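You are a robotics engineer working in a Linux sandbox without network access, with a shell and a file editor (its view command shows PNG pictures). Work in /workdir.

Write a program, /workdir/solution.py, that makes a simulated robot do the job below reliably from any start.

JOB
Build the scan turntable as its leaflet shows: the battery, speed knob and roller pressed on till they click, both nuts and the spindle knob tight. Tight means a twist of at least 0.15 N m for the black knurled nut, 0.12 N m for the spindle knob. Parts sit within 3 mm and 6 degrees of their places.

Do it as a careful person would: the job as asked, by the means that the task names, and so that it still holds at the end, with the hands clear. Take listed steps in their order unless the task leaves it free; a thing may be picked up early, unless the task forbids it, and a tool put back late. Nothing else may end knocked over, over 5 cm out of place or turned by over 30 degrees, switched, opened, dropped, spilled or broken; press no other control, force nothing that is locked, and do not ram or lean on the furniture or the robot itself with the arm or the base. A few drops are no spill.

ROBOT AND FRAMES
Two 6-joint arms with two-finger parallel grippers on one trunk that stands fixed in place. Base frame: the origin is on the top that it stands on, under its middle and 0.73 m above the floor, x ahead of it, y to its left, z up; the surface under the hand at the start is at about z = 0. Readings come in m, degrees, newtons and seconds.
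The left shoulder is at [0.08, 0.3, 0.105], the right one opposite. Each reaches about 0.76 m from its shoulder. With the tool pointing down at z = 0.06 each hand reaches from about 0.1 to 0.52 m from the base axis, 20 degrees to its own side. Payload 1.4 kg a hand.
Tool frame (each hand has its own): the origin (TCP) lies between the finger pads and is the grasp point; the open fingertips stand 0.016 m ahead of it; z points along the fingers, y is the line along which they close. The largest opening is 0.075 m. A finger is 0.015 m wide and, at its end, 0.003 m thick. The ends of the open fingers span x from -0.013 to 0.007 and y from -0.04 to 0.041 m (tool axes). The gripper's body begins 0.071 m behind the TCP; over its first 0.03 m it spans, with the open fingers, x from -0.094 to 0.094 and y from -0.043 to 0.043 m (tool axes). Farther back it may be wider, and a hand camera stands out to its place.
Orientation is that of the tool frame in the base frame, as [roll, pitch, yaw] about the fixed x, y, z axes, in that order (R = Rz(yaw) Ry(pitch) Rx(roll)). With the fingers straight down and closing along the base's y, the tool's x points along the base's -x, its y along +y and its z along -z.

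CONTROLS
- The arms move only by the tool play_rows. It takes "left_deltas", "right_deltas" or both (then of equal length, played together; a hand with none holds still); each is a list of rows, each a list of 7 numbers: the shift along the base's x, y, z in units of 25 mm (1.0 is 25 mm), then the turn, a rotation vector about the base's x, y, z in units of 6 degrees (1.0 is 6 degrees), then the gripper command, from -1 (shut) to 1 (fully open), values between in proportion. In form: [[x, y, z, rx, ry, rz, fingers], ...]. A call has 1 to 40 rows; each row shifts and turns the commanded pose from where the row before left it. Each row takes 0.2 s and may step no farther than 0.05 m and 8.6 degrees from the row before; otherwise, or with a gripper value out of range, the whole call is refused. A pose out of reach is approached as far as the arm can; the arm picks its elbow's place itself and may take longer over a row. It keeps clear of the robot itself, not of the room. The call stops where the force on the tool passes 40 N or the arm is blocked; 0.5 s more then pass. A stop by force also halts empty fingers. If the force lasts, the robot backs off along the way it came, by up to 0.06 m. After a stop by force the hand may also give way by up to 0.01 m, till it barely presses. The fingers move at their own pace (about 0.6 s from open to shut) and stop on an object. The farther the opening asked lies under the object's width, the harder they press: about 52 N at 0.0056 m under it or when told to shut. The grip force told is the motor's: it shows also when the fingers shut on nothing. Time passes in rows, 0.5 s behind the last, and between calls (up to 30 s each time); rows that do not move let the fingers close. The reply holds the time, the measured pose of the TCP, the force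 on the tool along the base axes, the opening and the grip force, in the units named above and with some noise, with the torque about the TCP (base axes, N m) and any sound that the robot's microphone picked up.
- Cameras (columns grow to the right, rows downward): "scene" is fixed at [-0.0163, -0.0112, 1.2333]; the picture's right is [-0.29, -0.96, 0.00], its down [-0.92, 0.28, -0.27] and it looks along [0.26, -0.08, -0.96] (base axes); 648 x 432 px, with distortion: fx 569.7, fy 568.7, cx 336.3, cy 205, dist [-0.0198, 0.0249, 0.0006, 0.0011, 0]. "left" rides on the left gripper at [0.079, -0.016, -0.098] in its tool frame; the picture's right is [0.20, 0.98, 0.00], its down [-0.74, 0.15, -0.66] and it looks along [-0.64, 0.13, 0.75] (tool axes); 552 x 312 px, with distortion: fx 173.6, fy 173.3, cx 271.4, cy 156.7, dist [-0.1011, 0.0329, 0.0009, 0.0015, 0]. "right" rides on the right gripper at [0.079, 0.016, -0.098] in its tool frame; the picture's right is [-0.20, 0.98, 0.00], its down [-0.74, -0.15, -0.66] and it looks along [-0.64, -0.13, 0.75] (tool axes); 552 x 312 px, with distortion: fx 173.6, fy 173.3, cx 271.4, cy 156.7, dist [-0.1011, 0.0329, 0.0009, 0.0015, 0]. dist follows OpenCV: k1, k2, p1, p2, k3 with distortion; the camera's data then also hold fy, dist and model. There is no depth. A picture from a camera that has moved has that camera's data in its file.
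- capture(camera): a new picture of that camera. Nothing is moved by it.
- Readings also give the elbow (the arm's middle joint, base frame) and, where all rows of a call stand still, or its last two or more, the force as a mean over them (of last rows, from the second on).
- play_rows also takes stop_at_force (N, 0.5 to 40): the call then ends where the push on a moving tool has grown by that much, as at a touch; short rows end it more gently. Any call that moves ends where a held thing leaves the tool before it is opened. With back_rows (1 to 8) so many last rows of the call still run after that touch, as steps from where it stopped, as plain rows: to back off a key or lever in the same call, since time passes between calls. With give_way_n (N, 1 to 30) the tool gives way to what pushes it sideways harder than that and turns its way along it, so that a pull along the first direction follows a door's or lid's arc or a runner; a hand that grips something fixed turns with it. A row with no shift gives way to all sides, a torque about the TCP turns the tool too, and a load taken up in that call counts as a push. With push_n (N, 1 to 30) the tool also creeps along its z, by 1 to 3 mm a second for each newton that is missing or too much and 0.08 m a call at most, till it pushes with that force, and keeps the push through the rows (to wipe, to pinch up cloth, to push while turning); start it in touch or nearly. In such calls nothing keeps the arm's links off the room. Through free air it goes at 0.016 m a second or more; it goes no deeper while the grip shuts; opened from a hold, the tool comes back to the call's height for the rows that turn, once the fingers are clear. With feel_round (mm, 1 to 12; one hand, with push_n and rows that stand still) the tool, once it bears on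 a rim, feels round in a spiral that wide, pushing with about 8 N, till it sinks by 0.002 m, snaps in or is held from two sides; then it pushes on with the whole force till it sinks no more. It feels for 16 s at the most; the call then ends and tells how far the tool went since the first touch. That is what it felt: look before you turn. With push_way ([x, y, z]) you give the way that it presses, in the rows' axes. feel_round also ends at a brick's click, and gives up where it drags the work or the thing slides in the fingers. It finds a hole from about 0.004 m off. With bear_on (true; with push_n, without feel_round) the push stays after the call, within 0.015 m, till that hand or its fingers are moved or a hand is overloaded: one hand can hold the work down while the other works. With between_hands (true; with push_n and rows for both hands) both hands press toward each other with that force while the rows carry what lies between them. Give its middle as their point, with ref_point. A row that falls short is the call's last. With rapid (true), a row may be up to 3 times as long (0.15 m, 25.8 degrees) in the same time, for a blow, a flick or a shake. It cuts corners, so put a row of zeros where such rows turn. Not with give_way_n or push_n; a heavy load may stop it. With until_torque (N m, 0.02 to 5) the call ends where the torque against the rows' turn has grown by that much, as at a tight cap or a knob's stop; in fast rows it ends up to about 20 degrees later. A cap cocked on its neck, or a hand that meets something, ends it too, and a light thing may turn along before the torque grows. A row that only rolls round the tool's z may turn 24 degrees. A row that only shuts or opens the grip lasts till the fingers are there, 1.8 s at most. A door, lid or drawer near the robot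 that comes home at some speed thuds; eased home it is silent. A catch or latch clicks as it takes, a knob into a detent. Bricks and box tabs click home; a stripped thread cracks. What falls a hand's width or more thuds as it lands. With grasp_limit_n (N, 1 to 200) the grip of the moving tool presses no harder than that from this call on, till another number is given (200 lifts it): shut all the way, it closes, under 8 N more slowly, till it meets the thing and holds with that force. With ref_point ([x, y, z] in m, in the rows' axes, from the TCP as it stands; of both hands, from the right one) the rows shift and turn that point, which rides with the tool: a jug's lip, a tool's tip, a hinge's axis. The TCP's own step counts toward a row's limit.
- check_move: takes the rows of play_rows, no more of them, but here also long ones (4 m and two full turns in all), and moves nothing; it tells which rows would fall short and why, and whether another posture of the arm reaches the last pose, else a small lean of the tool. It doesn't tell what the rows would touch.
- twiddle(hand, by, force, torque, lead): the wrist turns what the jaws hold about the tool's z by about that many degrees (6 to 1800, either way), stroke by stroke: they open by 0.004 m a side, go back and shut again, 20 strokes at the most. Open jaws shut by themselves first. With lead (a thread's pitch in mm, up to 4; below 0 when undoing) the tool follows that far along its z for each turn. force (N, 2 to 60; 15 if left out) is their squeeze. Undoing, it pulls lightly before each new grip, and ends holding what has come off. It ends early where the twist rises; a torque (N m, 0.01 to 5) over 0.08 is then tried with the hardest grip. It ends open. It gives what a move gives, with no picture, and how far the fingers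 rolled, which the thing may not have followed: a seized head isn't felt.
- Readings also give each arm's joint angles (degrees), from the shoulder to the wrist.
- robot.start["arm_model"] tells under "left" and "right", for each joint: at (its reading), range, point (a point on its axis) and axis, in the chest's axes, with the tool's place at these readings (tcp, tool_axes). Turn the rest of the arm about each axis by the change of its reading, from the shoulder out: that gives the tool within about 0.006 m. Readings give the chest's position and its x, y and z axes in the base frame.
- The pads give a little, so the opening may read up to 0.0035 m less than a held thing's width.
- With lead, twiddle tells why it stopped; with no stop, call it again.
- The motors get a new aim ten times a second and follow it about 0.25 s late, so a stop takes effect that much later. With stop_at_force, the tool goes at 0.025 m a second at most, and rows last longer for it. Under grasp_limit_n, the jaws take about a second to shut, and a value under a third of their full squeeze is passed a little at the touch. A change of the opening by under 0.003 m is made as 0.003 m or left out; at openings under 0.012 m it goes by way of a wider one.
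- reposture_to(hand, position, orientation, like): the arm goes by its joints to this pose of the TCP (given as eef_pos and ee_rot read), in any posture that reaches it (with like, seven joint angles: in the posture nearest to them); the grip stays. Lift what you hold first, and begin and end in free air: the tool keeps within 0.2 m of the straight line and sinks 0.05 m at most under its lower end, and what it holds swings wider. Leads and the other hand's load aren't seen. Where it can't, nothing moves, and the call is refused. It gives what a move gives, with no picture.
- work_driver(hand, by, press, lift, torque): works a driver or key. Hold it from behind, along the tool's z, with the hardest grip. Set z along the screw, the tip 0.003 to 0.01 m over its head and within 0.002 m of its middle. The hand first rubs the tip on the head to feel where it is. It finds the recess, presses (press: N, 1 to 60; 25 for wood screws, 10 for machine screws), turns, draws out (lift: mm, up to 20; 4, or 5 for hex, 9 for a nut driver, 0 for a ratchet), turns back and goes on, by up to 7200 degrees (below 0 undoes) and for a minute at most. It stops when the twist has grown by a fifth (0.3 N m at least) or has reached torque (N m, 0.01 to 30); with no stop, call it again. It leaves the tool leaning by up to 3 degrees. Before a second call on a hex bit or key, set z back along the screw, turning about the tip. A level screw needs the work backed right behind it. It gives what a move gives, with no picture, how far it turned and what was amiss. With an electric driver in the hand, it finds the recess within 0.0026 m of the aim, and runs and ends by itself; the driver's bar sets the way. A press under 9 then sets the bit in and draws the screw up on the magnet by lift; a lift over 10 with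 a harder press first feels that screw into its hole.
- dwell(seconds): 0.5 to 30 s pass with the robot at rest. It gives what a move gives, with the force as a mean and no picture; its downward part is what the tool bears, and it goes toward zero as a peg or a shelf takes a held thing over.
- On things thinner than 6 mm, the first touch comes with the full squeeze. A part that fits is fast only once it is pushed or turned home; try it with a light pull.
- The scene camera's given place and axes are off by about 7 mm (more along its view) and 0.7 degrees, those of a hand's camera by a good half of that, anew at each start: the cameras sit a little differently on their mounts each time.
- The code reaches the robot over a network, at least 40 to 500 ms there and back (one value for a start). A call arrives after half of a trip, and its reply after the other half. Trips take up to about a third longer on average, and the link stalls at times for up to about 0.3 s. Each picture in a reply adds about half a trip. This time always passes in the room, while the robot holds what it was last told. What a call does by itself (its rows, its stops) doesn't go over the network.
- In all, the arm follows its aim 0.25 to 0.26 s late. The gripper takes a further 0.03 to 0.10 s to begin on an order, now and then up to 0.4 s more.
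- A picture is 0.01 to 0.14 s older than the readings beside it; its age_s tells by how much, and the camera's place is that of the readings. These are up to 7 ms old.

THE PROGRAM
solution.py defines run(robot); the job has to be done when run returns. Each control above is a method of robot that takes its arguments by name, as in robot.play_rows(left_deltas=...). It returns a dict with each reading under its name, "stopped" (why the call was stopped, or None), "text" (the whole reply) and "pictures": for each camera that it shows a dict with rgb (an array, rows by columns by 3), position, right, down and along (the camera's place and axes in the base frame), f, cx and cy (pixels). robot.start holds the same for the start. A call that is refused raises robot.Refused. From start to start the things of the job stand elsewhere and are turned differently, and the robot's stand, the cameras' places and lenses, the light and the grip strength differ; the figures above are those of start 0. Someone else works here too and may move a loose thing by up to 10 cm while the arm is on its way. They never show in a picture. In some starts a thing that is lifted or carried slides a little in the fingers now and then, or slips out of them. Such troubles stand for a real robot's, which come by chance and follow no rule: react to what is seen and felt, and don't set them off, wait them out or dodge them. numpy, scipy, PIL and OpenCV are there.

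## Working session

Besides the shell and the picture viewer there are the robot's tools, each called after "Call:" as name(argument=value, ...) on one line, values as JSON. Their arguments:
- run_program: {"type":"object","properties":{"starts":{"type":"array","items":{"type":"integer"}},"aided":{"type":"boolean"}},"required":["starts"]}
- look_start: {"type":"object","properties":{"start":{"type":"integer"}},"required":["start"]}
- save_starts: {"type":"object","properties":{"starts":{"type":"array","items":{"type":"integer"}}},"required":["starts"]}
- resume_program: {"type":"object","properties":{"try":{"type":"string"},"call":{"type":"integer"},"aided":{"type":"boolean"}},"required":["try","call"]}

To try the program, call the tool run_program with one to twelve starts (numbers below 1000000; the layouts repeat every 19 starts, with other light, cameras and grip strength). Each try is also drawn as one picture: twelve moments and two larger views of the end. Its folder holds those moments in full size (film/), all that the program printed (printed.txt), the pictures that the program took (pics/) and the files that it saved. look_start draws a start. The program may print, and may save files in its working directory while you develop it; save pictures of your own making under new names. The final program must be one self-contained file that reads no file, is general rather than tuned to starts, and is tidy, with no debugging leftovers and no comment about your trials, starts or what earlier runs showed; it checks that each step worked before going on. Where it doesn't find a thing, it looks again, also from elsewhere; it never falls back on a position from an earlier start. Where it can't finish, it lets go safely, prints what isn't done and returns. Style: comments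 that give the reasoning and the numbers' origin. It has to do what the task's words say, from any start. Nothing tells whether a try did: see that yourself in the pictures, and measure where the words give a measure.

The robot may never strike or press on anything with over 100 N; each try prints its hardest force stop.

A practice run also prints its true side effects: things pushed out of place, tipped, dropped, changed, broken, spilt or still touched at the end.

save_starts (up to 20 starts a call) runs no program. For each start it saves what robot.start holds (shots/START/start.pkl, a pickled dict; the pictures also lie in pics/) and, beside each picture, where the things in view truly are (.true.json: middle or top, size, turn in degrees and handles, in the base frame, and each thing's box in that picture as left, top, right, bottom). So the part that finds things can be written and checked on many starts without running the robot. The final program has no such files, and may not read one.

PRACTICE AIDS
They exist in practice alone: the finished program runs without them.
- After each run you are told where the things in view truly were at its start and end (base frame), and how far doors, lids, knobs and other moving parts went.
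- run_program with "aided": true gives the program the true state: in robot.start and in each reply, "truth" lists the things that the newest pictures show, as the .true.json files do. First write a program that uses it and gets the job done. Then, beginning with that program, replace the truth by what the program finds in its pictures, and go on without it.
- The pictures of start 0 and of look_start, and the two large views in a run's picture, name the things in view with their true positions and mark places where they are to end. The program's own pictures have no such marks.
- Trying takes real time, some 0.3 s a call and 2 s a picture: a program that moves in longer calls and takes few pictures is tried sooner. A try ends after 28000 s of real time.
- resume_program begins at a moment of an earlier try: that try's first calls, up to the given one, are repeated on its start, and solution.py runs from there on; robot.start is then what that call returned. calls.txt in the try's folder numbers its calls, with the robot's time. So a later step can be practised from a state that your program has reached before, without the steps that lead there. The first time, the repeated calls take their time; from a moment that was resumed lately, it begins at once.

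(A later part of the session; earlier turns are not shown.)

```bash
cd /workdir/dev; wc -l src/*
```

```text
   128 src/a_head.py
   174 src/b_shapes.py
    90 src/c_kit.py
   169 src/d_view.py
   168 src/e_kin.py
   142 src/e_scan.py
   259 src/f_arm.py
    79 src/g_calib.py
   203 src/h_table.py
   114 src/i_plan.py
   283 src/j_hand.py
   329 src/k_job.py
  2138 total
```

```bash
cd /workdir/dev; cat src/a_head.py src/b_shapes.py src/c_kit.py
```

```text
"""Builds the scan turntable as its leaflet shows."""

import copy
import itertools

import cv2
import numpy as np
from scipy import ndimage
from scipy.optimize import least_squares
from scipy.spatial.transform import Rotation

MM = 0.001
DEG = np.pi / 180
UP = np.array([0.0, 0.0, 1.0])
RANDOM = np.random.default_rng(0)


class Setback(Exception):
    """Something did not go as planned; the step has to be taken up anew."""


# ---------------------------------------------------------------------------
# Poses: 4 x 4 matrices; all helpers also take stacks of them.
# ---------------------------------------------------------------------------

def turn(vector):
    """Rotation matrix of a rotation vector."""
    vector = np.asarray(vector, float)
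    flat = Rotation.from_rotvec(vector.reshape(-1, 3)).as_matrix()
    return flat.reshape(vector.shape[:-1] + (3, 3))


def turn_vector(matrix):
    """Rotation vector of a rotation matrix."""
    flat = Rotation.from_matrix(matrix.reshape(-1, 3, 3)).as_rotvec()
    return flat.reshape(matrix.shape[:-1])


def about(axis, angle):
    """Rotation about the x, y or z axis (0, 1, 2)."""
    return turn(np.asarray(angle, float)[..., None] * np.eye(3)[axis])


def pose(position=(0, 0, 0), rotation=np.eye(3)):
    position = np.asarray(position, float)
    out = np.zeros(np.broadcast_shapes(position.shape[:-1], rotation.shape[:-2]) + (4, 4))
    out[..., :3, :3], out[..., :3, 3], out[..., 3, 3] = rotation, position, 1
    return out


def standing(x, y, yaw=0.0, z=0.0):
    """Pose of an upright thing."""
    return pose(np.stack(np.broadcast_arrays(x, y, z), -1), about(2, yaw))


def inverse(t):
    back = np.swapaxes(t[..., :3, :3], -1, -2)
    return pose(-(back @ t[..., :3, 3:])[..., 0], back)


def carry(t, points):
    """Points (n x 3) taken through a pose, or through each pose of a stack."""
    return points @ np.swapaxes(t[..., :3, :3], -1, -2) + t[..., None, :3, 3]


def shifted(t, shift):
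    return pose(t[..., :3, 3] + shift, t[..., :3, :3])


def raised(t, height):
    return shifted(t, np.asarray(height)[..., None] * UP)


def nudged(t, step):
    """The pose shifted by step[:3] and turned about its own origin by step[3:]."""
    return pose(t[..., :3, 3] + step[..., :3], turn(step[..., 3:]) @ t[..., :3, :3])


def gap(a, b):
    """The step that nudges pose b into pose a."""
    spin = turn_vector(a[..., :3, :3] @ np.swapaxes(b[..., :3, :3], -1, -2))
    return np.concatenate([a[..., :3, 3] - b[..., :3, 3], spin], -1)


def yaw_of(t):
    return np.arctan2(t[..., 1, 0], t[..., 0, 0])


def levelled(t, z=0.0):
    """The upright pose at this height that is nearest to a pose."""
    return standing(*t[:2, 3], yaw_of(t), z)


def lean_of(t):
    """Angle between a pose's z axis and the vertical."""
    return np.arccos(np.clip(t[..., 2, 2], -1, 1))


def wrapped(angle, period=2 * np.pi):
    return (angle + period / 2) % period - period / 2


def length(v):
    return np.linalg.norm(v, axis=-1)


def unit(v):
    return v / (length(v)[..., None] + 1e-12)


def lever(arm):
    """Matrix that turns a step about one point into the same step about a point `arm` from it."""
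    out = np.eye(6)
    out[:3, 3:] = np.cross(np.eye(3), arm).T
    return out


def spread(shift, spin, axes=np.eye(3), arm=np.zeros(3)):
    """Covariance of a step, from the standard deviations of a shift along and a turn about these
    axes; the step is taken about a point `arm` from the middle of that turn."""
    root = lever(arm) @ np.kron(np.eye(2), axes) * np.r_[np.broadcast_to(shift, 3), np.broadcast_to(spin, 3)]
    return root @ root.T


def from_line(points, start, end):
    """Distances of points from the straight piece between two others."""
    off, run = points - start[..., None, :], (end - start)[..., None, :]
    return length(off - np.clip((off * run).sum(-1) / (run * run).sum(-1), 0, 1)[..., None] * run)


# ---------------------------------------------------------------------------
# Shapes.  A thing's frame has its origin in the middle of its foot, z up.
# Solids are given in mm.  An edge's sign tells which side of it is brighter
# (+1 outside, -1 inside, 0 either).
# ---------------------------------------------------------------------------

def circle_edge(x, y, radius, z, sign, pitch):
    angle = np.linspace(0, 2 * np.pi, max(8, 4 * round(np.pi / 2 * radius / pitch)), endpoint=False)
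    c, s, zero = np.cos(angle), np.sin(angle), 0 * angle
    return np.c_[x + radius * c, y + radius * s, zero + z, -s, c, zero, zero + sign]


def line_edge(start, end, sign, pitch):
    """Rows of point, direction and sign along a straight edge."""
    start, run = np.array(start), np.subtract(end, start)
    count = max(1, round(length(run) / pitch))
    share = (np.arange(count)[:, None] + 0.5) / count
    return np.c_[start + share * run, np.tile(np.r_[unit(run), sign], (count, 1))]


def slab_span(start, run, low, high):
    """Where along rays they enter and leave the space between two parallel planes."""
    a, b = (low - start) / run, (high - start) / run
    return np.minimum(a, b), np.maximum(a, b)


SKIN = 0.4 * MM  # Solids are shrunk by this for sight lines, so that they don't hide their own edges.


class Cylinder:
    def __init__(self, radius, low, high, colour, at=(0, 0), sign=0):
        self.radius, self.low, self.high = radius * MM, low * MM, high * MM
        self.at, self.colour, self.sign = np.array(at) * MM, colour, sign

    def hides(self, points, run):
        enter, leave = slab_span(points[:, 2], run[:, 2], self.low + SKIN, self.high - SKIN)
        enter, leave = np.maximum(enter, 0), np.minimum(leave, 1)
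        off, flat = points[:, :2] - self.at, run[:, :2]
        nearest = np.clip(-(off * flat).sum(1) / (flat * flat).sum(1), enter, leave)
        return (enter < leave) & (length(off + nearest[:, None] * flat) < self.radius - SKIN)

    def edges(self, eye, pitch):
        out = [circle_edge(*self.at, self.radius, self.high, self.sign, pitch),
               circle_edge(*self.at, self.radius, self.low, 0, pitch)]
        way = eye[:2] - self.at
        half = np.arccos(min(1, self.radius / length(way)))
        for angle in np.arctan2(way[1], way[0]) + np.array([-half, half]):
            foot = self.at + self.radius * np.array([np.cos(angle), np.sin(angle)])
            out.append(line_edge([*foot, self.low], [*foot, self.high], 0, pitch))
        return out

    def surface(self, pitch):
        levels = np.linspace(self.low, self.high, 2 + int((self.high - self.low) / (3 * pitch)))
        return np.vstack([circle_edge(*self.at, self.radius, z, 0, pitch)[:, :3] for z in levels])


class Box:
    def __init__(self, size, low, high, colour, sign=0):
        self.low_corner, self.high_corner = np.r_[-np.array(size) / 2, low] * MM, np.r_[np.array(size) / 2, high] * MM
        self.colour, self.sign = colour, sign

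    def hides(self, points, run):
        enter, leave = slab_span(points, run, self.low_corner + SKIN, self.high_corner - SKIN)
        return np.maximum(enter.max(1), 0) < np.minimum(leave.min(1), 1)

    def edges(self, eye, pitch):
        """With a sign, only the outline is given: between its own faces the contrast is poor."""
        (x0, y0, z0), (x1, y1, z1) = self.low_corner, self.high_corner
        corners = np.array([[x0, y0], [x1, y0], [x1, y1], [x0, y1]])
        out = []
        for a, b in zip(corners, np.roll(corners, -1, 0)):
            facing = (eye[:2] - a) @ [b[1] - a[1], a[0] - b[0]] > 0
            if facing:
                out.append(line_edge([*a, z0], [*b, z0], self.sign, pitch))
            if not (facing and self.sign):
                out.append(line_edge([*a, z1], [*b, z1], self.sign, pitch))
            out.append(line_edge([*a, z0], [*a, z1], 0, pitch))
        return out

    def surface(self, pitch):
        axes = [np.linspace(a, b, 2 + int((b - a) / (2 * pitch))) for a, b in zip(self.low_corner, self.high_corner)]
        grid = np.stack(np.meshgrid(*axes, indexing='ij'), -1)
        return np.vstack([side.reshape(-1, 3) for side in (grid[0], grid[-1], grid[:, 0], grid[:, -1])])


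class Ball:
    def __init__(self, radius, z, colour):
        self.radius, self.middle, self.colour = radius * MM, z * MM * UP, colour

    def hides(self, points, run):
        off = points - self.middle
        nearest = np.clip(-(off * run).sum(1) / (run * run).sum(1), 0, 1)
        return length(off + nearest[:, None] * run) < self.radius - SKIN

    def edges(self, eye, pitch):
        way = unit(eye - self.middle)
        across = unit(np.cross(UP + 1e-6, way))
        axes = np.array([across, np.cross(way, across), way])
        rim = circle_edge(0, 0, self.radius, 0, 0, pitch)
        return [np.c_[rim[:, :3] @ axes + self.middle, rim[:, 3:6] @ axes, rim[:, 6]]]

    def surface(self, pitch):
        angles = np.arange(pitch / 2, np.pi * self.radius, pitch) / self.radius
        return np.vstack([circle_edge(0, 0, self.radius * np.sin(a), self.radius * np.cos(a), 0, pitch)[:, :3]
                          for a in angles]) + self.middle


class Shape:
    """Solids, and the edges of holes and rims on their tops: rings (x, y, radius, z, sign) and
    frames (x, y, length, width, z, sign).  `patches` are flat solids that only lend their colour."""

    def __init__(self, solids, rings=(), frames=(), patches=(), pitch=1.5):
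        self.solids, self.pitch = solids, pitch * MM
        holes = [Cylinder(radius, z, z, 'hole', (x, y)) for x, y, radius, z, sign in rings if sign > 0]
        self.patches = [(patch.surface(4 * MM), patch.colour) for patch in [*patches, *holes]]
        self.marks = [circle_edge(*np.multiply(ring[:4], MM), ring[4], self.pitch) for ring in rings]
        for x, y, a, b, z, sign in frames:
            corners = (np.array([[-a, -b, 0], [a, -b, 0], [a, b, 0], [-a, b, 0]]) / 2 + [x, y, z]) * MM
            self.marks += [line_edge(p, q, sign, self.pitch) for p, q in zip(corners, np.roll(corners, -1, 0))]
        self.pieces = [solid.surface(4 * MM) for solid in solids]  # Points on each solid's sides.
        self.hull = np.vstack(self.pieces)
        self.height = self.hull[:, 2].max()
        self.radius = length(self.hull[:, :2]).max()
        self.middle = UP * self.height / 2

    def hides(self, points, eye):
        run = eye - points
        run = np.where(np.abs(run) < 1e-9, 1e-9, run)
        return np.any([solid.hides(points, run) for solid in self.solids], 0)

    def edges(self, eye):
        """The edge points that can be seen from `eye`.  A side that mirrors its surroundings shows none."""
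        plain = [solid for solid in self.solids if solid.colour != 'mirror']
        rows = np.vstack(self.marks + [edge for solid in plain for edge in solid.edges(eye, self.pitch)])
        return rows[~self.hides(rows[:, :3], eye)]


class Thing:
    """A shape that stands somewhere."""

    def __init__(self, shape, place):
        self.shape, self.pose = shape, place

    @property
    def pieces(self):
        return [carry(self.pose, piece) for piece in self.shape.pieces]

    def hides(self, points, eye):
        back = inverse(self.pose)
        return self.shape.hides(carry(back, points), carry(back, eye[None])[0])

    def edges(self, eye):
        rows = self.shape.edges(carry(inverse(self.pose), eye[None])[0])
        return np.c_[carry(self.pose, rows[:, :3]), rows[:, 3:6] @ self.pose[:3, :3].T, rows[:, 6]]


class Assembly:
    """Several things that are seen as one shape."""

    def __init__(self, things):
        self.things = list(things)

    @property
    def pieces(self):
        return [piece for thing in self.things for piece in thing.pieces]

    def hides(self, points, eye):
        return np.any([thing.hides(points, eye) for thing in self.things], 0)

    def edges(self, eye):
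        rows = np.vstack([thing.edges(eye) for thing in self.things])
        return rows[~self.hides(rows[:, :3], eye)]


# ---------------------------------------------------------------------------
# The kit.  Sizes were measured by fitting these shapes to close pictures from all sides.
# ---------------------------------------------------------------------------

def thirds(radius, middle=0.0):
    return [(middle + radius * np.cos(a), radius * np.sin(a)) for a in np.radians([0, 120, 240])]


# Places on the base plate, whose x runs from the battery's end to the turntable's (mm).
FRAME, PINS, MOTOR_RING, AXLE, SPINDLE = (-88.6, 38), (-88.8, -34.5), (-29.6, 0), (1.2, 0), (52, 0)
STUDS = [(-29.6, -43.1), (-29.6, 43.1)]
POST_RINGS = thirds(48.2, SPINDLE[0])
PLATE = 13.5


def stepped_pin(at, *steps):
    """A pin on the plate, from the radius and the top of each of its steps."""
    lows = [PLATE] + [top for _, top in steps]
    return [Cylinder(radius, low, top, 'metal', at=at) for (radius, top), low in zip(steps, lows)]


BASE = Shape(
    [Box((250, 140), 2.7, PLATE, 'dark', sign=1), Cylinder(17.3, PLATE, 25.2, 'metal', at=MOTOR_RING, sign=-1)]
    + [Cylinder(2.2, PLATE, 21, 'yellow', at=(PINS[0] + x, PINS[1]), sign=-1) for x in (-14, 14)]
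    + [Cylinder(13.3, PLATE, 25.1, 'metal', at=at, sign=-1) for at in POST_RINGS]
    + [solid for at in STUDS for solid in stepped_pin(at, (6.4, 58), (2.7, 76.8))]
    + stepped_pin(AXLE, (6.7, 43.4), (3.9, 61.3)) + stepped_pin(SPINDLE, (9.1, 43.6), (5, 87.6), (2.4, 97.2)),
    rings=[(*MOTOR_RING, 14.1, 25.2, 1)] + [(*at, 9.3, 25.1, 1) for at in POST_RINGS],
    frames=[(*FRAME, 61.2, 39.5, 18.7, -1), (*FRAME, 53.4, 31.9, 18.7, 1)], pitch=3)


class Kind(Shape):
    """A kind of part.  It is gripped `level` above its foot, across one of its `widths` (along
    its y and, if there are two, along its x), or anyhow if the grip is `round`.  Turned by
    `period` degrees it is the same."""

    def __init__(self, name, solids, level, widths, round=True, period=15, **marks):
        super().__init__(solids, **marks)
        self.name, self.level, self.period = name, level * MM, period
        self.grips = {yaw: widths[0] * MM for yaw in range(0, 360, 15)} if round else {
            yaw + half: width * MM for yaw, width in zip((0, 90), widths) for half in (0, 180) if width}
        # The turns in which it is looked for; a long thing takes finer ones.
        self.upright = standing(0, 0, np.arange(0, period, 15 if self.radius > 0.04 else 30) * DEG)


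CONTROLLER = Kind('speed controller', [Box((45.7, 35.6), 0.6, 17.5, 'blue'), Cylinder(5.7, 17.5, 20.4, 'metal'),
                                       Cylinder(2.8, 20.4, 30.3, 'metal')], 12.5, (36, 46), round=False, period=180)
BATTERY = Kind('battery', [Box((52, 29.8), 0.4, 19.3, 'green')], 15.5, (30, 52), round=False, period=180,
               patches=[Box((42, 15), 19.3, 19.3, 'print')])
MOTOR = Kind('motor', [Cylinder(13.1, 0, 11, 'mirror'), Cylinder(13.2, 11, 23.5, 'copper'),
                       Cylinder(13.1, 23.5, 27.5, 'metal'), Cylinder(2.1, 27.5, 38.2, 'metal')], 24, (26,))
SPEED_KNOB = Kind('speed knob', [Cylinder(9.8, 0.5, 14.5, 'white')], 9, (20,))
ROLLER = Kind('roller', [Cylinder(8, 0.1, 12, 'orange')], 9, (16,))
IDLER = Kind('idler', [Cylinder(22.2, 0.8, 11.8, 'black')], 9, (44,),
             rings=[(0, 0, 17.3, 11.8, -1), (0, 0, 5, 11.8, 1)], patches=[Cylinder(17.3, 11.8, 11.8, 'yellow')])
DRUM = Kind('drum', [Cylinder(28.2, 1, 12.1, 'white'), Cylinder(16.1, 12.1, 22.1, 'white')], 20.5, (32,),
            rings=[(0, 0, 5.6, 22.1, 1)])
POST = Kind('ball post', [Cylinder(9, 0, 44.2, 'dark'), Ball(5.6, 46.5, 'chrome')], 33, (18,))
BRIDGE = Kind('bridge', [Box((25.8, 110.3), 0, 10.1, 'red')], 8.5, (0, 26), round=False, period=180,
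              rings=[(0, y, 4.1, 10.1, 1) for _, y in STUDS])
NUT = Kind('nut', [Cylinder(7, 0, 4, 'black'), Cylinder(10.9, 4, 15.8, 'black')], 12, (22,), rings=[(0, 0, 3.1, 15.8, 1)])
BOSSES = thirds(48)
PLATTER = Kind('platter', [Cylinder(64, 0.5, 6, 'grey'), Cylinder(15, 6, 22, 'grey')]
               + [Cylinder(7.6, 6, 15.3, 'grey', at=at) for at in BOSSES], 17.5, (30,), period=120,
               rings=[(0, 0, 5.6, 22, 1)] + [(*at, 4.3, 15.3, 1) for at in BOSSES])
SPINDLE_KNOB = Kind('spindle knob', [Cylinder(15.8, 0.5, 13.5, 'mirror'), Cylinder(15.6, 13.5, 15.5, 'metal')], 11.5, (32,))
PEG = Kind('marker peg', [Cylinder(3.8, 0, 10, 'blue'), Cylinder(6.4, 10, 30.5, 'blue'), Ball(8, 36.7, 'white')], 27, (16,))


class Step:
    """A part and its place, `at` (mm) on the base or on the part that is its `host`.  Heights are
    of the part's foot above the table: it meets the pin or the hole's mouth at `rim` (and nothing
    above `top`), goes in from up to `play` off, and ends at `seat`."""

    def __init__(self, kind, at, seat, rim, play, finish=None, host=None, top=None):
        self.kind, self.at, self.finish, self.host = kind, np.array(at) * MM, finish, host
        self.seat, self.rim, self.play, self.top = seat * MM, rim * MM, play * MM, (top or rim) * MM


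# The leaflet's steps, in its order.
STEPS = [Step(CONTROLLER, PINS, 14, 22, 0.9), Step(BATTERY, FRAME, 14, 19, 1.3, 'click'),
         Step(MOTOR, MOTOR_RING, 14, 25.5, 1.5), Step(SPEED_KNOB, (0, 0), 35, 45, 0.9, 'click', CONTROLLER),
         Step(ROLLER, (0, 0), 44, 53, 0.9, 'click', MOTOR), Step(IDLER, AXLE, 44, 61.5, 1.1),
         Step(DRUM, SPINDLE, 44, 88, 1.3, top=97), *[Step(POST, at, 14, 25.5, 1.2) for at in POST_RINGS],
         Step(BRIDGE, MOTOR_RING, 58, 77, 1.5), *[Step(NUT, at, 68, 77, 1.5, 'screw') for at in STUDS],
         Step(PLATTER, SPINDLE, 66, 88, 1.3, top=97), Step(SPINDLE_KNOB, SPINDLE, 88, 97, 1.5, 'screw'),
         *[Step(PEG, at, 72, 81.5, 1.0, host=PLATTER) for at in BOSSES]]
KINDS = list(dict.fromkeys(step.kind for step in STEPS))
```

```bash
cd /workdir/dev; cat src/d_view.py src/e_kin.py
```

```text
# ---------------------------------------------------------------------------
# Pictures, and fitting a shape's edges to one.
# ---------------------------------------------------------------------------

def sample(image, pixels):
    """Interpolated values of an image at an array of (column, row)."""
    grid = pixels.reshape(-1, pixels.shape[-2], 2).astype(np.float32)
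    out = cv2.remap(image, grid, None, cv2.INTER_CUBIC, borderMode=cv2.BORDER_REPLICATE)
    return out.reshape(pixels.shape[:-1] + image.shape[2:])


class View:
    """A picture with its camera.  `pose` is the best guess of where the camera truly was, and
    `blind` marks the pixels in which the robot is in the way."""

    def __init__(self, picture):
        self.rgb = np.asarray(picture['rgb'], np.float32)
        left, _, right = np.linalg.svd(np.array([picture[k] for k in ('right', 'down', 'along')], float).T)
        self.told = self.pose = pose(picture['position'], left @ right)
        self.focus = np.array([picture['f'], picture.get('fy', picture['f'])])
        self.centre = np.array([picture['cx'], picture['cy']])
        self.dist = np.array(picture.get('dist', np.zeros(5)), float)
        self.size = np.array(self.rgb.shape[1::-1])
        self.blind = np.zeros(self.rgb.shape[:2], np.uint8)
        self.arm = self.joints = None  # Of a hand's camera.

    @property
    def eye(self):
        return self.pose[:3, 3]

    def to_pixels(self, local):
        """Pixels of points in the camera's frame (OpenCV's lens model)."""
        x, y = (local[..., i] / np.maximum(local[..., 2], MM) for i in (0, 1))
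        k1, k2, p1, p2, k3 = self.dist
        r2 = np.minimum(x * x + y * y, 4)  # Beyond the picture's corners the polynomial means nothing.
        gain = 1 + r2 * (k1 + r2 * (k2 + r2 * k3))
        bent = [x * gain + 2 * p1 * x * y + p2 * (r2 + 2 * x * x), y * gain + p1 * (r2 + 2 * y * y) + 2 * p2 * x * y]
        return np.stack(bent, -1) * self.focus + self.centre

    def project(self, points):
        return self.to_pixels((points - self.eye) @ self.pose[:3, :3])

    def on_plane(self, pixels, z=0.0):
        """Where the pixels' sight lines meet a level plane (far away, if they don't)."""
        pixels = np.asarray(pixels, float)
        matrix = np.array([[self.focus[0], 0, self.centre[0]], [0, self.focus[1], self.centre[1]], [0, 0, 1]])
        flat = cv2.undistortPointsIter(pixels.reshape(-1, 1, 2), matrix, self.dist, None, None, (3, 20, 1e-6))
        rays = np.c_[flat[:, 0], np.ones(len(flat))] @ self.pose[:3, :3].T
        points = self.eye + rays * ((z - self.eye[2]) / np.minimum(rays[:, 2:], -1e-3))
        return points.reshape(pixels.shape[:-1] + (3,))

    def shows(self, pixels, border=3):
        inside = ((pixels >= border) & (pixels < self.size - 1 - border)).all(-1)
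        whole = np.clip(pixels + 0.5, 0, self.size - 1).astype(int)
        return inside & (self.blind[whole[..., 1], whole[..., 0]] == 0)

    def blank(self, points, margin):
        """Marks the convex hull of these points, widened by `margin` pixels, as blind."""
        local = (points - self.eye) @ self.pose[:3, :3]
        pixels = self.to_pixels(local[local[:, 2] > 10 * MM])
        if len(pixels) > 2:
            hull = cv2.convexHull(np.clip(pixels, -5000, 5000).round().astype(np.int32))
            cv2.fillConvexPoly(self.blind, hull, 1)
            cv2.polylines(self.blind, [hull], True, 1, 2 * margin)

    def edge_marks(self, shape, place, others=()):
        """The shape's edge points that show here: world points, their pixels, the edges' normals
        in the picture (pointing outward where the edge has a sign), and the signs."""
        rows = Thing(shape, place).edges(self.eye)
        points, ways = rows[:, :3], rows[:, 3:6]
        pixels = self.project(points)
        seen = self.shows(pixels)
        for other in others:
            seen[seen] = ~other.hides(points[seen], self.eye)
        points, pixels, ways = points[seen], pixels[seen], ways[seen]
        along = unit(self.project(points + 0.1 * MM * ways) - pixels)
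        return points, pixels, along[:, ::-1] * [-1, 1], rows[seen, 6]

    def edge_profiles(self, pixels, normals, signs, reach):
        """Strength of the colour step across each mark, at offsets of up to `reach` pixels, and
        the local brightness, against which a step is weighed."""
        offsets = np.arange(-reach - 1, reach + 1.1, 0.5)
        line = pixels[:, None] + offsets[:, None] * normals[:, None]
        along = (normals[:, ::-1] * [-1, 1])[:, None]
        colours = sum(sample(self.rgb, line + k * along) for k in (-1, 0, 1)) / 3
        step = (colours[:, 4:] - colours[:, :-4]) / 2
        strength = np.where(signs[:, None] == 0, np.sqrt((step * step).mean(2)),
                            np.maximum(signs[:, None] * step.mean(2), 0))
        return offsets[2:-2], strength, colours[:, 2:-2].mean(2) + 40

    def nearest_edges(self, pixels, normals, signs, reach):
        """For each mark the offset of the likeliest edge, and a weight from 0 to 1 for its clarity."""
        offsets, strength, level = self.edge_profiles(pixels, normals, signs, reach)
        before, here, after = strength[:, :-2], strength[:, 1:-1], strength[:, 2:]
        contrast = np.where((here >= before) & (here > after), here / level[:, 1:-1], 0)
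        best = np.argmax(np.sqrt(contrast) * np.exp(-(offsets[1:-1] / reach) ** 2), 1)
        before, here, after, contrast = (a[np.arange(len(best)), best] for a in (before, here, after, contrast))
        vertex = 0.5 * (before - after) / np.minimum(before - 2 * here + after, -1e-6)
        # The grain of the pictures alone gives contrasts of about 0.015.
        return offsets[best + 1] + 0.5 * np.clip(vertex, -1, 1), np.clip((contrast - 0.015) / 0.05, 0, 1)

    def pixel_rates(self, points, normals):
        """Pixels that each mark moves along its normal for a metre of shift in x, y and z."""
        moved = self.project(points + 0.01 * MM * np.eye(3)[:, None]) - self.project(points)
        return (moved * normals).sum(2).T / (0.01 * MM)


class Fit:
    """Pose of a shape as one view shows it.  `doubt` is the covariance of the guess (of a step
    about the shape's origin).  Gives `pose`, `info` (inverse covariance from the picture alone),
    `count` (edge points in view) and `match` (the share of them that lie on an edge)."""

    def __init__(self, view, shape, guess, doubt, others=(), reaches=(4, 3, 2, 2), start=None):
        self.pose, self.doubt = guess if start is None else start, doubt
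        self.info, self.count, self.match = np.zeros((6, 6)), 0, 0.0
        prior = np.linalg.inv(doubt)
        for reach in reaches:
            points, pixels, normals, signs = view.edge_marks(shape, self.pose, others)
            self.count = len(points)
            if self.count < 10:
                self.match = 0.0
                return
            offsets, clarity = view.nearest_edges(pixels, normals, signs, reach)
            rates = view.pixel_rates(points, normals)
            rates = np.c_[rates, np.cross(points - self.pose[:3, 3], rates)]
            # Neighbouring marks share their errors: all together count like 60 of 0.35 pixels each.
            worth = clarity * np.where(signs == 0, 0.6, 1) / (0.35 ** 2 * max(2, self.count / 60))
            away, step = gap(self.pose, guess), np.zeros(6)
            for scale in reach * np.array([1, 0.5, 0.33, 0.25, 0.25]):
                weights = worth / (1 + ((offsets - rates @ step) / scale) ** 2)
                self.info = rates.T @ (weights[:, None] * rates)
                step = np.linalg.solve(self.info + prior, rates.T @ (weights * offsets) - prior @ away)
            self.pose = nudged(self.pose, step)
            self.match = np.mean(np.minimum(2 * clarity, 1) * (np.abs(offsets - rates @ step) < 0.9))
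        self.doubt = np.linalg.inv(self.info + prior)


def edge_scores(view, shape, guess, places, others=(), blur=1.0):
    """How well the shape's edges lie on the picture's, for each of a stack of poses near a guess."""
    points, _, normals, signs = view.edge_marks(shape, guess, others)
    if len(points) < 10:
        return np.zeros(len(places))
    soft = np.log(cv2.GaussianBlur(view.rgb, (0, 0), blur) + 40)
    slopes = [cv2.Sobel(soft, -1, 1 - k, k) * (view.blind == 0)[..., None].astype(np.float32) / 8 for k in (0, 1)]
    keep = slice(None, None, 1 + len(points) // 400)
    points, normals, signs = carry(inverse(guess), points[keep]), normals[keep].astype(np.float32), signs[keep]
    scores = []
    for batch in np.array_split(places, 1 + len(places) // 500):
        pixels = view.project(carry(batch, points)).astype(np.float32)
        step = sum(cv2.remap(slopes[k], pixels, None, cv2.INTER_LINEAR) * normals[:, k, None] for k in (0, 1))
        value = np.where(signs == 0, 0.6 * np.sqrt((step * step).mean(2)), signs * step.mean(2))
        scores.append(np.clip(value * (1 + blur) / 0.12, -0.5, 1).mean(1))
    return np.concatenate(scores)


def search_fit(view, shape, guess, doubt, others=()):
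    """A Fit from a guess that may be many pixels off: poses are drawn at random from the doubt,
    and then again more narrowly around the best of them."""
    draw = lambda count: RANDOM.multivariate_normal(np.zeros(6), doubt, count)
    rough = view.project(nudged(guess, draw(50))[:, :3, 3]).std(0).max()
    steps, width = 1.2 * draw(int(np.clip(12 * rough ** 2, 300, 5000))), min(0.5, 3 / rough)
    for blur, kept in (1.8, 24), (1.4, 12), (1.0, 3):
        steps = steps[np.argsort(-edge_scores(view, shape, guess, nudged(guess, steps), others, blur))[:kept]]
        if kept > 3:
            steps, width = np.vstack([steps, steps.repeat(40, 0) + width * draw(40 * kept)]), width * 0.6
    return max((Fit(view, shape, guess, doubt, others, start=nudged(guess, step)) for step in steps),
               key=lambda fit: fit.match)


# ---------------------------------------------------------------------------
# An arm's geometry.
# ---------------------------------------------------------------------------

JOINTS = [0, 1, 3, 4, 5, 6]  # The readings' third joint is a fixed dummy.
TOOL_DOWN = np.diag([-1.0, 1.0, -1.0])


class Linkage:
    """Joint angles to tool pose and back.  The arm swings about an upright axis, pitches about
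    three parallel ones, and ends in two wrist axes that cross, so there is a closed form."""

    def __init__(self, model, chest):
        self.stand, self.zero = np.eye(4), np.radians(model['at'])[JOINTS]
        self.low, self.high = np.radians(model['range'])[JOINTS].T
        self.points = np.array(model['point'])[JOINTS] + chest
        self.axes = unit(np.array(model['axis'])[JOINTS])
        left, _, right = np.linalg.svd(np.array(model['tool_axes']).T)
        self.tool = pose(np.add(model['tcp'], chest), left @ right)
        # Restate it all for the posture in which the arm points ahead and the tool straight down.
        square = self.zero * [0, 1, 1, 1, 0, 0] + [0, 0, 0, 0, np.pi / 2, 0]
        pointing = self.forward(square)[:3, 2]
        square[3] += np.arctan2(pointing[0], -pointing[2])
        self.tool, self.points, axes = self.frames(square)
        self.zero, self.axes = square, np.round(axes)
        self.points[:, 1] = self.points[0, 1]
        self.points[4] = self.points[5] = [*self.points[5, :2], self.points[4, 2]]

    def amended(self, offsets, stand, longer):
        """The same arm with offsets in its joints, standing elsewhere, and with its tool shifted."""
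        out = copy.copy(self)
        out.zero, out.stand, out.tool = self.zero - offsets, stand, self.tool @ pose(longer)
        return out

    def frames(self, q):
        """The tool's pose, and a point on and the direction of each joint's axis."""
        spins = turn((q - self.zero)[..., None] * self.axes)
        t, points, axes = self.stand, [], []
        for i, (point, axis) in enumerate(zip(self.points, self.axes)):
            t = t @ pose(point - spins[..., i, :, :] @ point, spins[..., i, :, :])
            points.append(carry(t, point[None])[..., 0, :])
            axes.append(t[..., :3, :3] @ axis)
        return t @ self.tool, np.stack(points, -2), np.stack(axes, -2)

    def forward(self, q):
        return self.frames(q)[0]

    def jacobian(self, q, point=None):
        """Step of the tool (about the TCP or a given point) for each joint's turn."""
        tool, points, axes = self.frames(q)
        point = tool[..., None, :3, 3] if point is None else point
        return np.swapaxes(np.concatenate([np.cross(axes, point - points), axes], -1), -1, -2)

    def inverse(self, tool):
        """Joint angles with the elbow up; not a number where the arm is too short."""
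        motion = inverse(self.stand) @ tool @ inverse(self.tool)
        wrist = carry(motion, self.points[4:5])[..., 0, :] - self.points[0] * [1, 1, 0]
        swing = np.arctan2(wrist[..., 1], wrist[..., 0])
        rest = about(2, -swing) @ motion[..., :3, :3]  # = Ry(pitch) Rx(tip) Rz(roll)
        pitch = np.arctan2(rest[..., 0, 2], rest[..., 2, 2])
        tip = -np.arcsin(np.clip(rest[..., 1, 2], -1, 1))
        roll = np.arctan2(rest[..., 1, 0], rest[..., 1, 1])
        # In the arm's plane a point is x - iz, so that a pitch multiplies it by exp(i pitch).
        shoulder, elbow, fist, cross = (p[0] - 1j * p[2] for p in self.points[1:5])
        upper, fore = elbow - shoulder, fist - elbow
        goal = (self.points[0, 0] + length(wrist[..., :2]) - 1j * wrist[..., 2]
                - (cross - fist) * np.exp(1j * pitch) - shoulder)
        cosine = (np.abs(goal) ** 2 - abs(upper) ** 2 - abs(fore) ** 2) / (2 * abs(upper) * abs(fore))
        bend = np.arccos(np.where(np.abs(cosine) < 1, cosine, np.nan)) - np.angle(fore / upper)
        with np.errstate(invalid='ignore'):
            lift = np.angle(goal / (upper + fore * np.exp(1j * bend)))
        turns = np.stack([swing, lift, bend, pitch - lift - bend, tip, roll], -1)
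        return self.zero + turns * self.axes.sum(1)

    def room(self, q):
        """Angle to the nearest end of a joint's range."""
        return np.nan_to_num(np.minimum(q - self.low, self.high - q).min(-1), nan=-1)


# A finger's cross-sections in the tool frame, from its tip back, as measured in the hand camera's
# pictures (mm): z; far and near x; inner and outer y, counted from the gripping face.
FINGER = np.array([[14, -3.5, 6.8, 0, 2.7], [9, -8.6, 7.6, 0.1, 3.2], [-3, -19.3, 7.6, 0.3, 5.2],
                   [-16, -29.1, 8.4, 0.6, 7.2], [-37, -46.8, 9, 1.6, 15.4], [-57, -57, 8.8, 1.8, 23.6],
                   [-87, -62, 9, 2, 26]]) * MM


def finger_corners(side, opening):
    """Corners of the sections of the finger on the -y or +y side."""
    return np.array([[[x, side * (opening / 2 + y), s[0]] for x in s[1:3] for y in s[3:5]] for s in FINGER])


class FingerOutline:
    """The dark fingers' outline as their own camera sees it; it can be fitted like a shape."""

    def __init__(self, opening):
        self.rows = []
        for side in -1, 1:
            corners = finger_corners(side, opening)
            line = np.vstack([corners[5::-1, 3], corners[:1, 2], corners[:5, 0]])
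            self.rows += [line_edge(a, b, side, 2 * MM) for a, b in zip(line, line[1:])]

    def edges(self, eye):
        return np.vstack(self.rows)


def block(*ranges):
    """Corners of a box, from its ranges of x, y and z in mm."""
    return np.array(list(itertools.product(*ranges))) * MM


def hand_pieces(opening):
    """Convex pieces of the gripper, as points in the tool frame."""
    pieces = [block((-94, 14), (-48, 48), (-101, -66)), block((-80, -8), (-36, 36), (-200, -101))]
    for side in (-1, 1):
        corners = finger_corners(side, opening)
        pieces += [corners[i:i + 2].reshape(-1, 3) for i in range(len(corners) - 1)]
    return pieces


def finger_balls(opening):
    """Balls (x, y, z, radius in the tool frame) that fill the fingers, from the tips back."""
    balls = []
    for z in np.array([14.7, 11, 7, 2, -3, -9, -15, -22, -30, -39, -49, -60, -74]) * MM:
        far, near, inner, outer = (np.interp(-z, -FINGER[:, 0], column) for column in FINGER.T[1:])
        radius = max(outer - inner, 2.6 * MM) / 2
        for x in np.linspace(far + radius, near - radius, 5):
            balls += [[x, side * (opening / 2 + inner + radius), z, radius] for side in (-1, 1)]
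    return np.array(balls)


def body_balls(camera):
    """The same for the gripper's body, the wrist, and the camera on its stalk."""
    balls = [[x, y, -84, 19] for x in np.linspace(-76, -4, 5) for y in (-30, -10, 10, 30)]
    balls += [[-44, 0, z, 38] for z in (-125, -160)] + [[x, 0, -108, 13] for x in (25, 45)]
    return np.vstack([np.array(balls) * MM, [*(camera + np.array([4, 0, -5]) * MM), 21 * MM]])


class Terrain:
    """Heights of what stands on the table, for telling how far points are from all of it."""
    CELL = 2 * MM
    CORNER, CELLS = np.array([-0.2, -0.9]), np.array([550, 900])
    RANGES = np.array([0, 1, 2, 3, 4, 6, 8, 11, 14, 18, 23, 29, 36, 46])  # In cells.

    def __init__(self, pieces):
        """Each convex piece counts as solid from its highest point down."""
        heights = np.zeros(self.CELLS, np.float32)
        for piece in sorted(pieces, key=lambda points: points[:, 2].max()):
            cv2.fillConvexPoly(heights, cv2.convexHull(self.cells(piece)[:, ::-1].copy()), float(piece[:, 2].max()))
        layers = [heights]
        for step in np.diff(self.RANGES):
            layers.append(cv2.dilate(layers[-1], cv2.getStructuringElement(cv2.MORPH_ELLIPSE, (2 * step + 1,) * 2)))
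        self.highest = np.stack(layers, -1)  # The highest top within each range.
        self.beside = (np.r_[0, (self.RANGES[1:] + self.RANGES[:-1]) / 2] * self.CELL).astype(np.float32)

    def cells(self, points):
        return np.clip((points[..., :2] - self.CORNER) / self.CELL + 0.5, 0, self.CELLS - 1).astype(np.int32)

    def distance(self, points):
        """Distance of each point from the nearest thing or the table, up to 82 mm."""
        cells = self.cells(points)
        over = np.maximum(points[..., 2:].astype(np.float32) - self.highest[cells[..., 0], cells[..., 1]], 0)
        return np.minimum(np.sqrt((over * over + self.beside ** 2).min(-1)), self.beside[-1])

    def is_bare(self, point, radius):
        """Whether nothing stands within this radius of a point on the table."""
        return self.highest[(*self.cells(point), np.searchsorted(self.beside, min(radius, self.beside[-1])))] == 0
```

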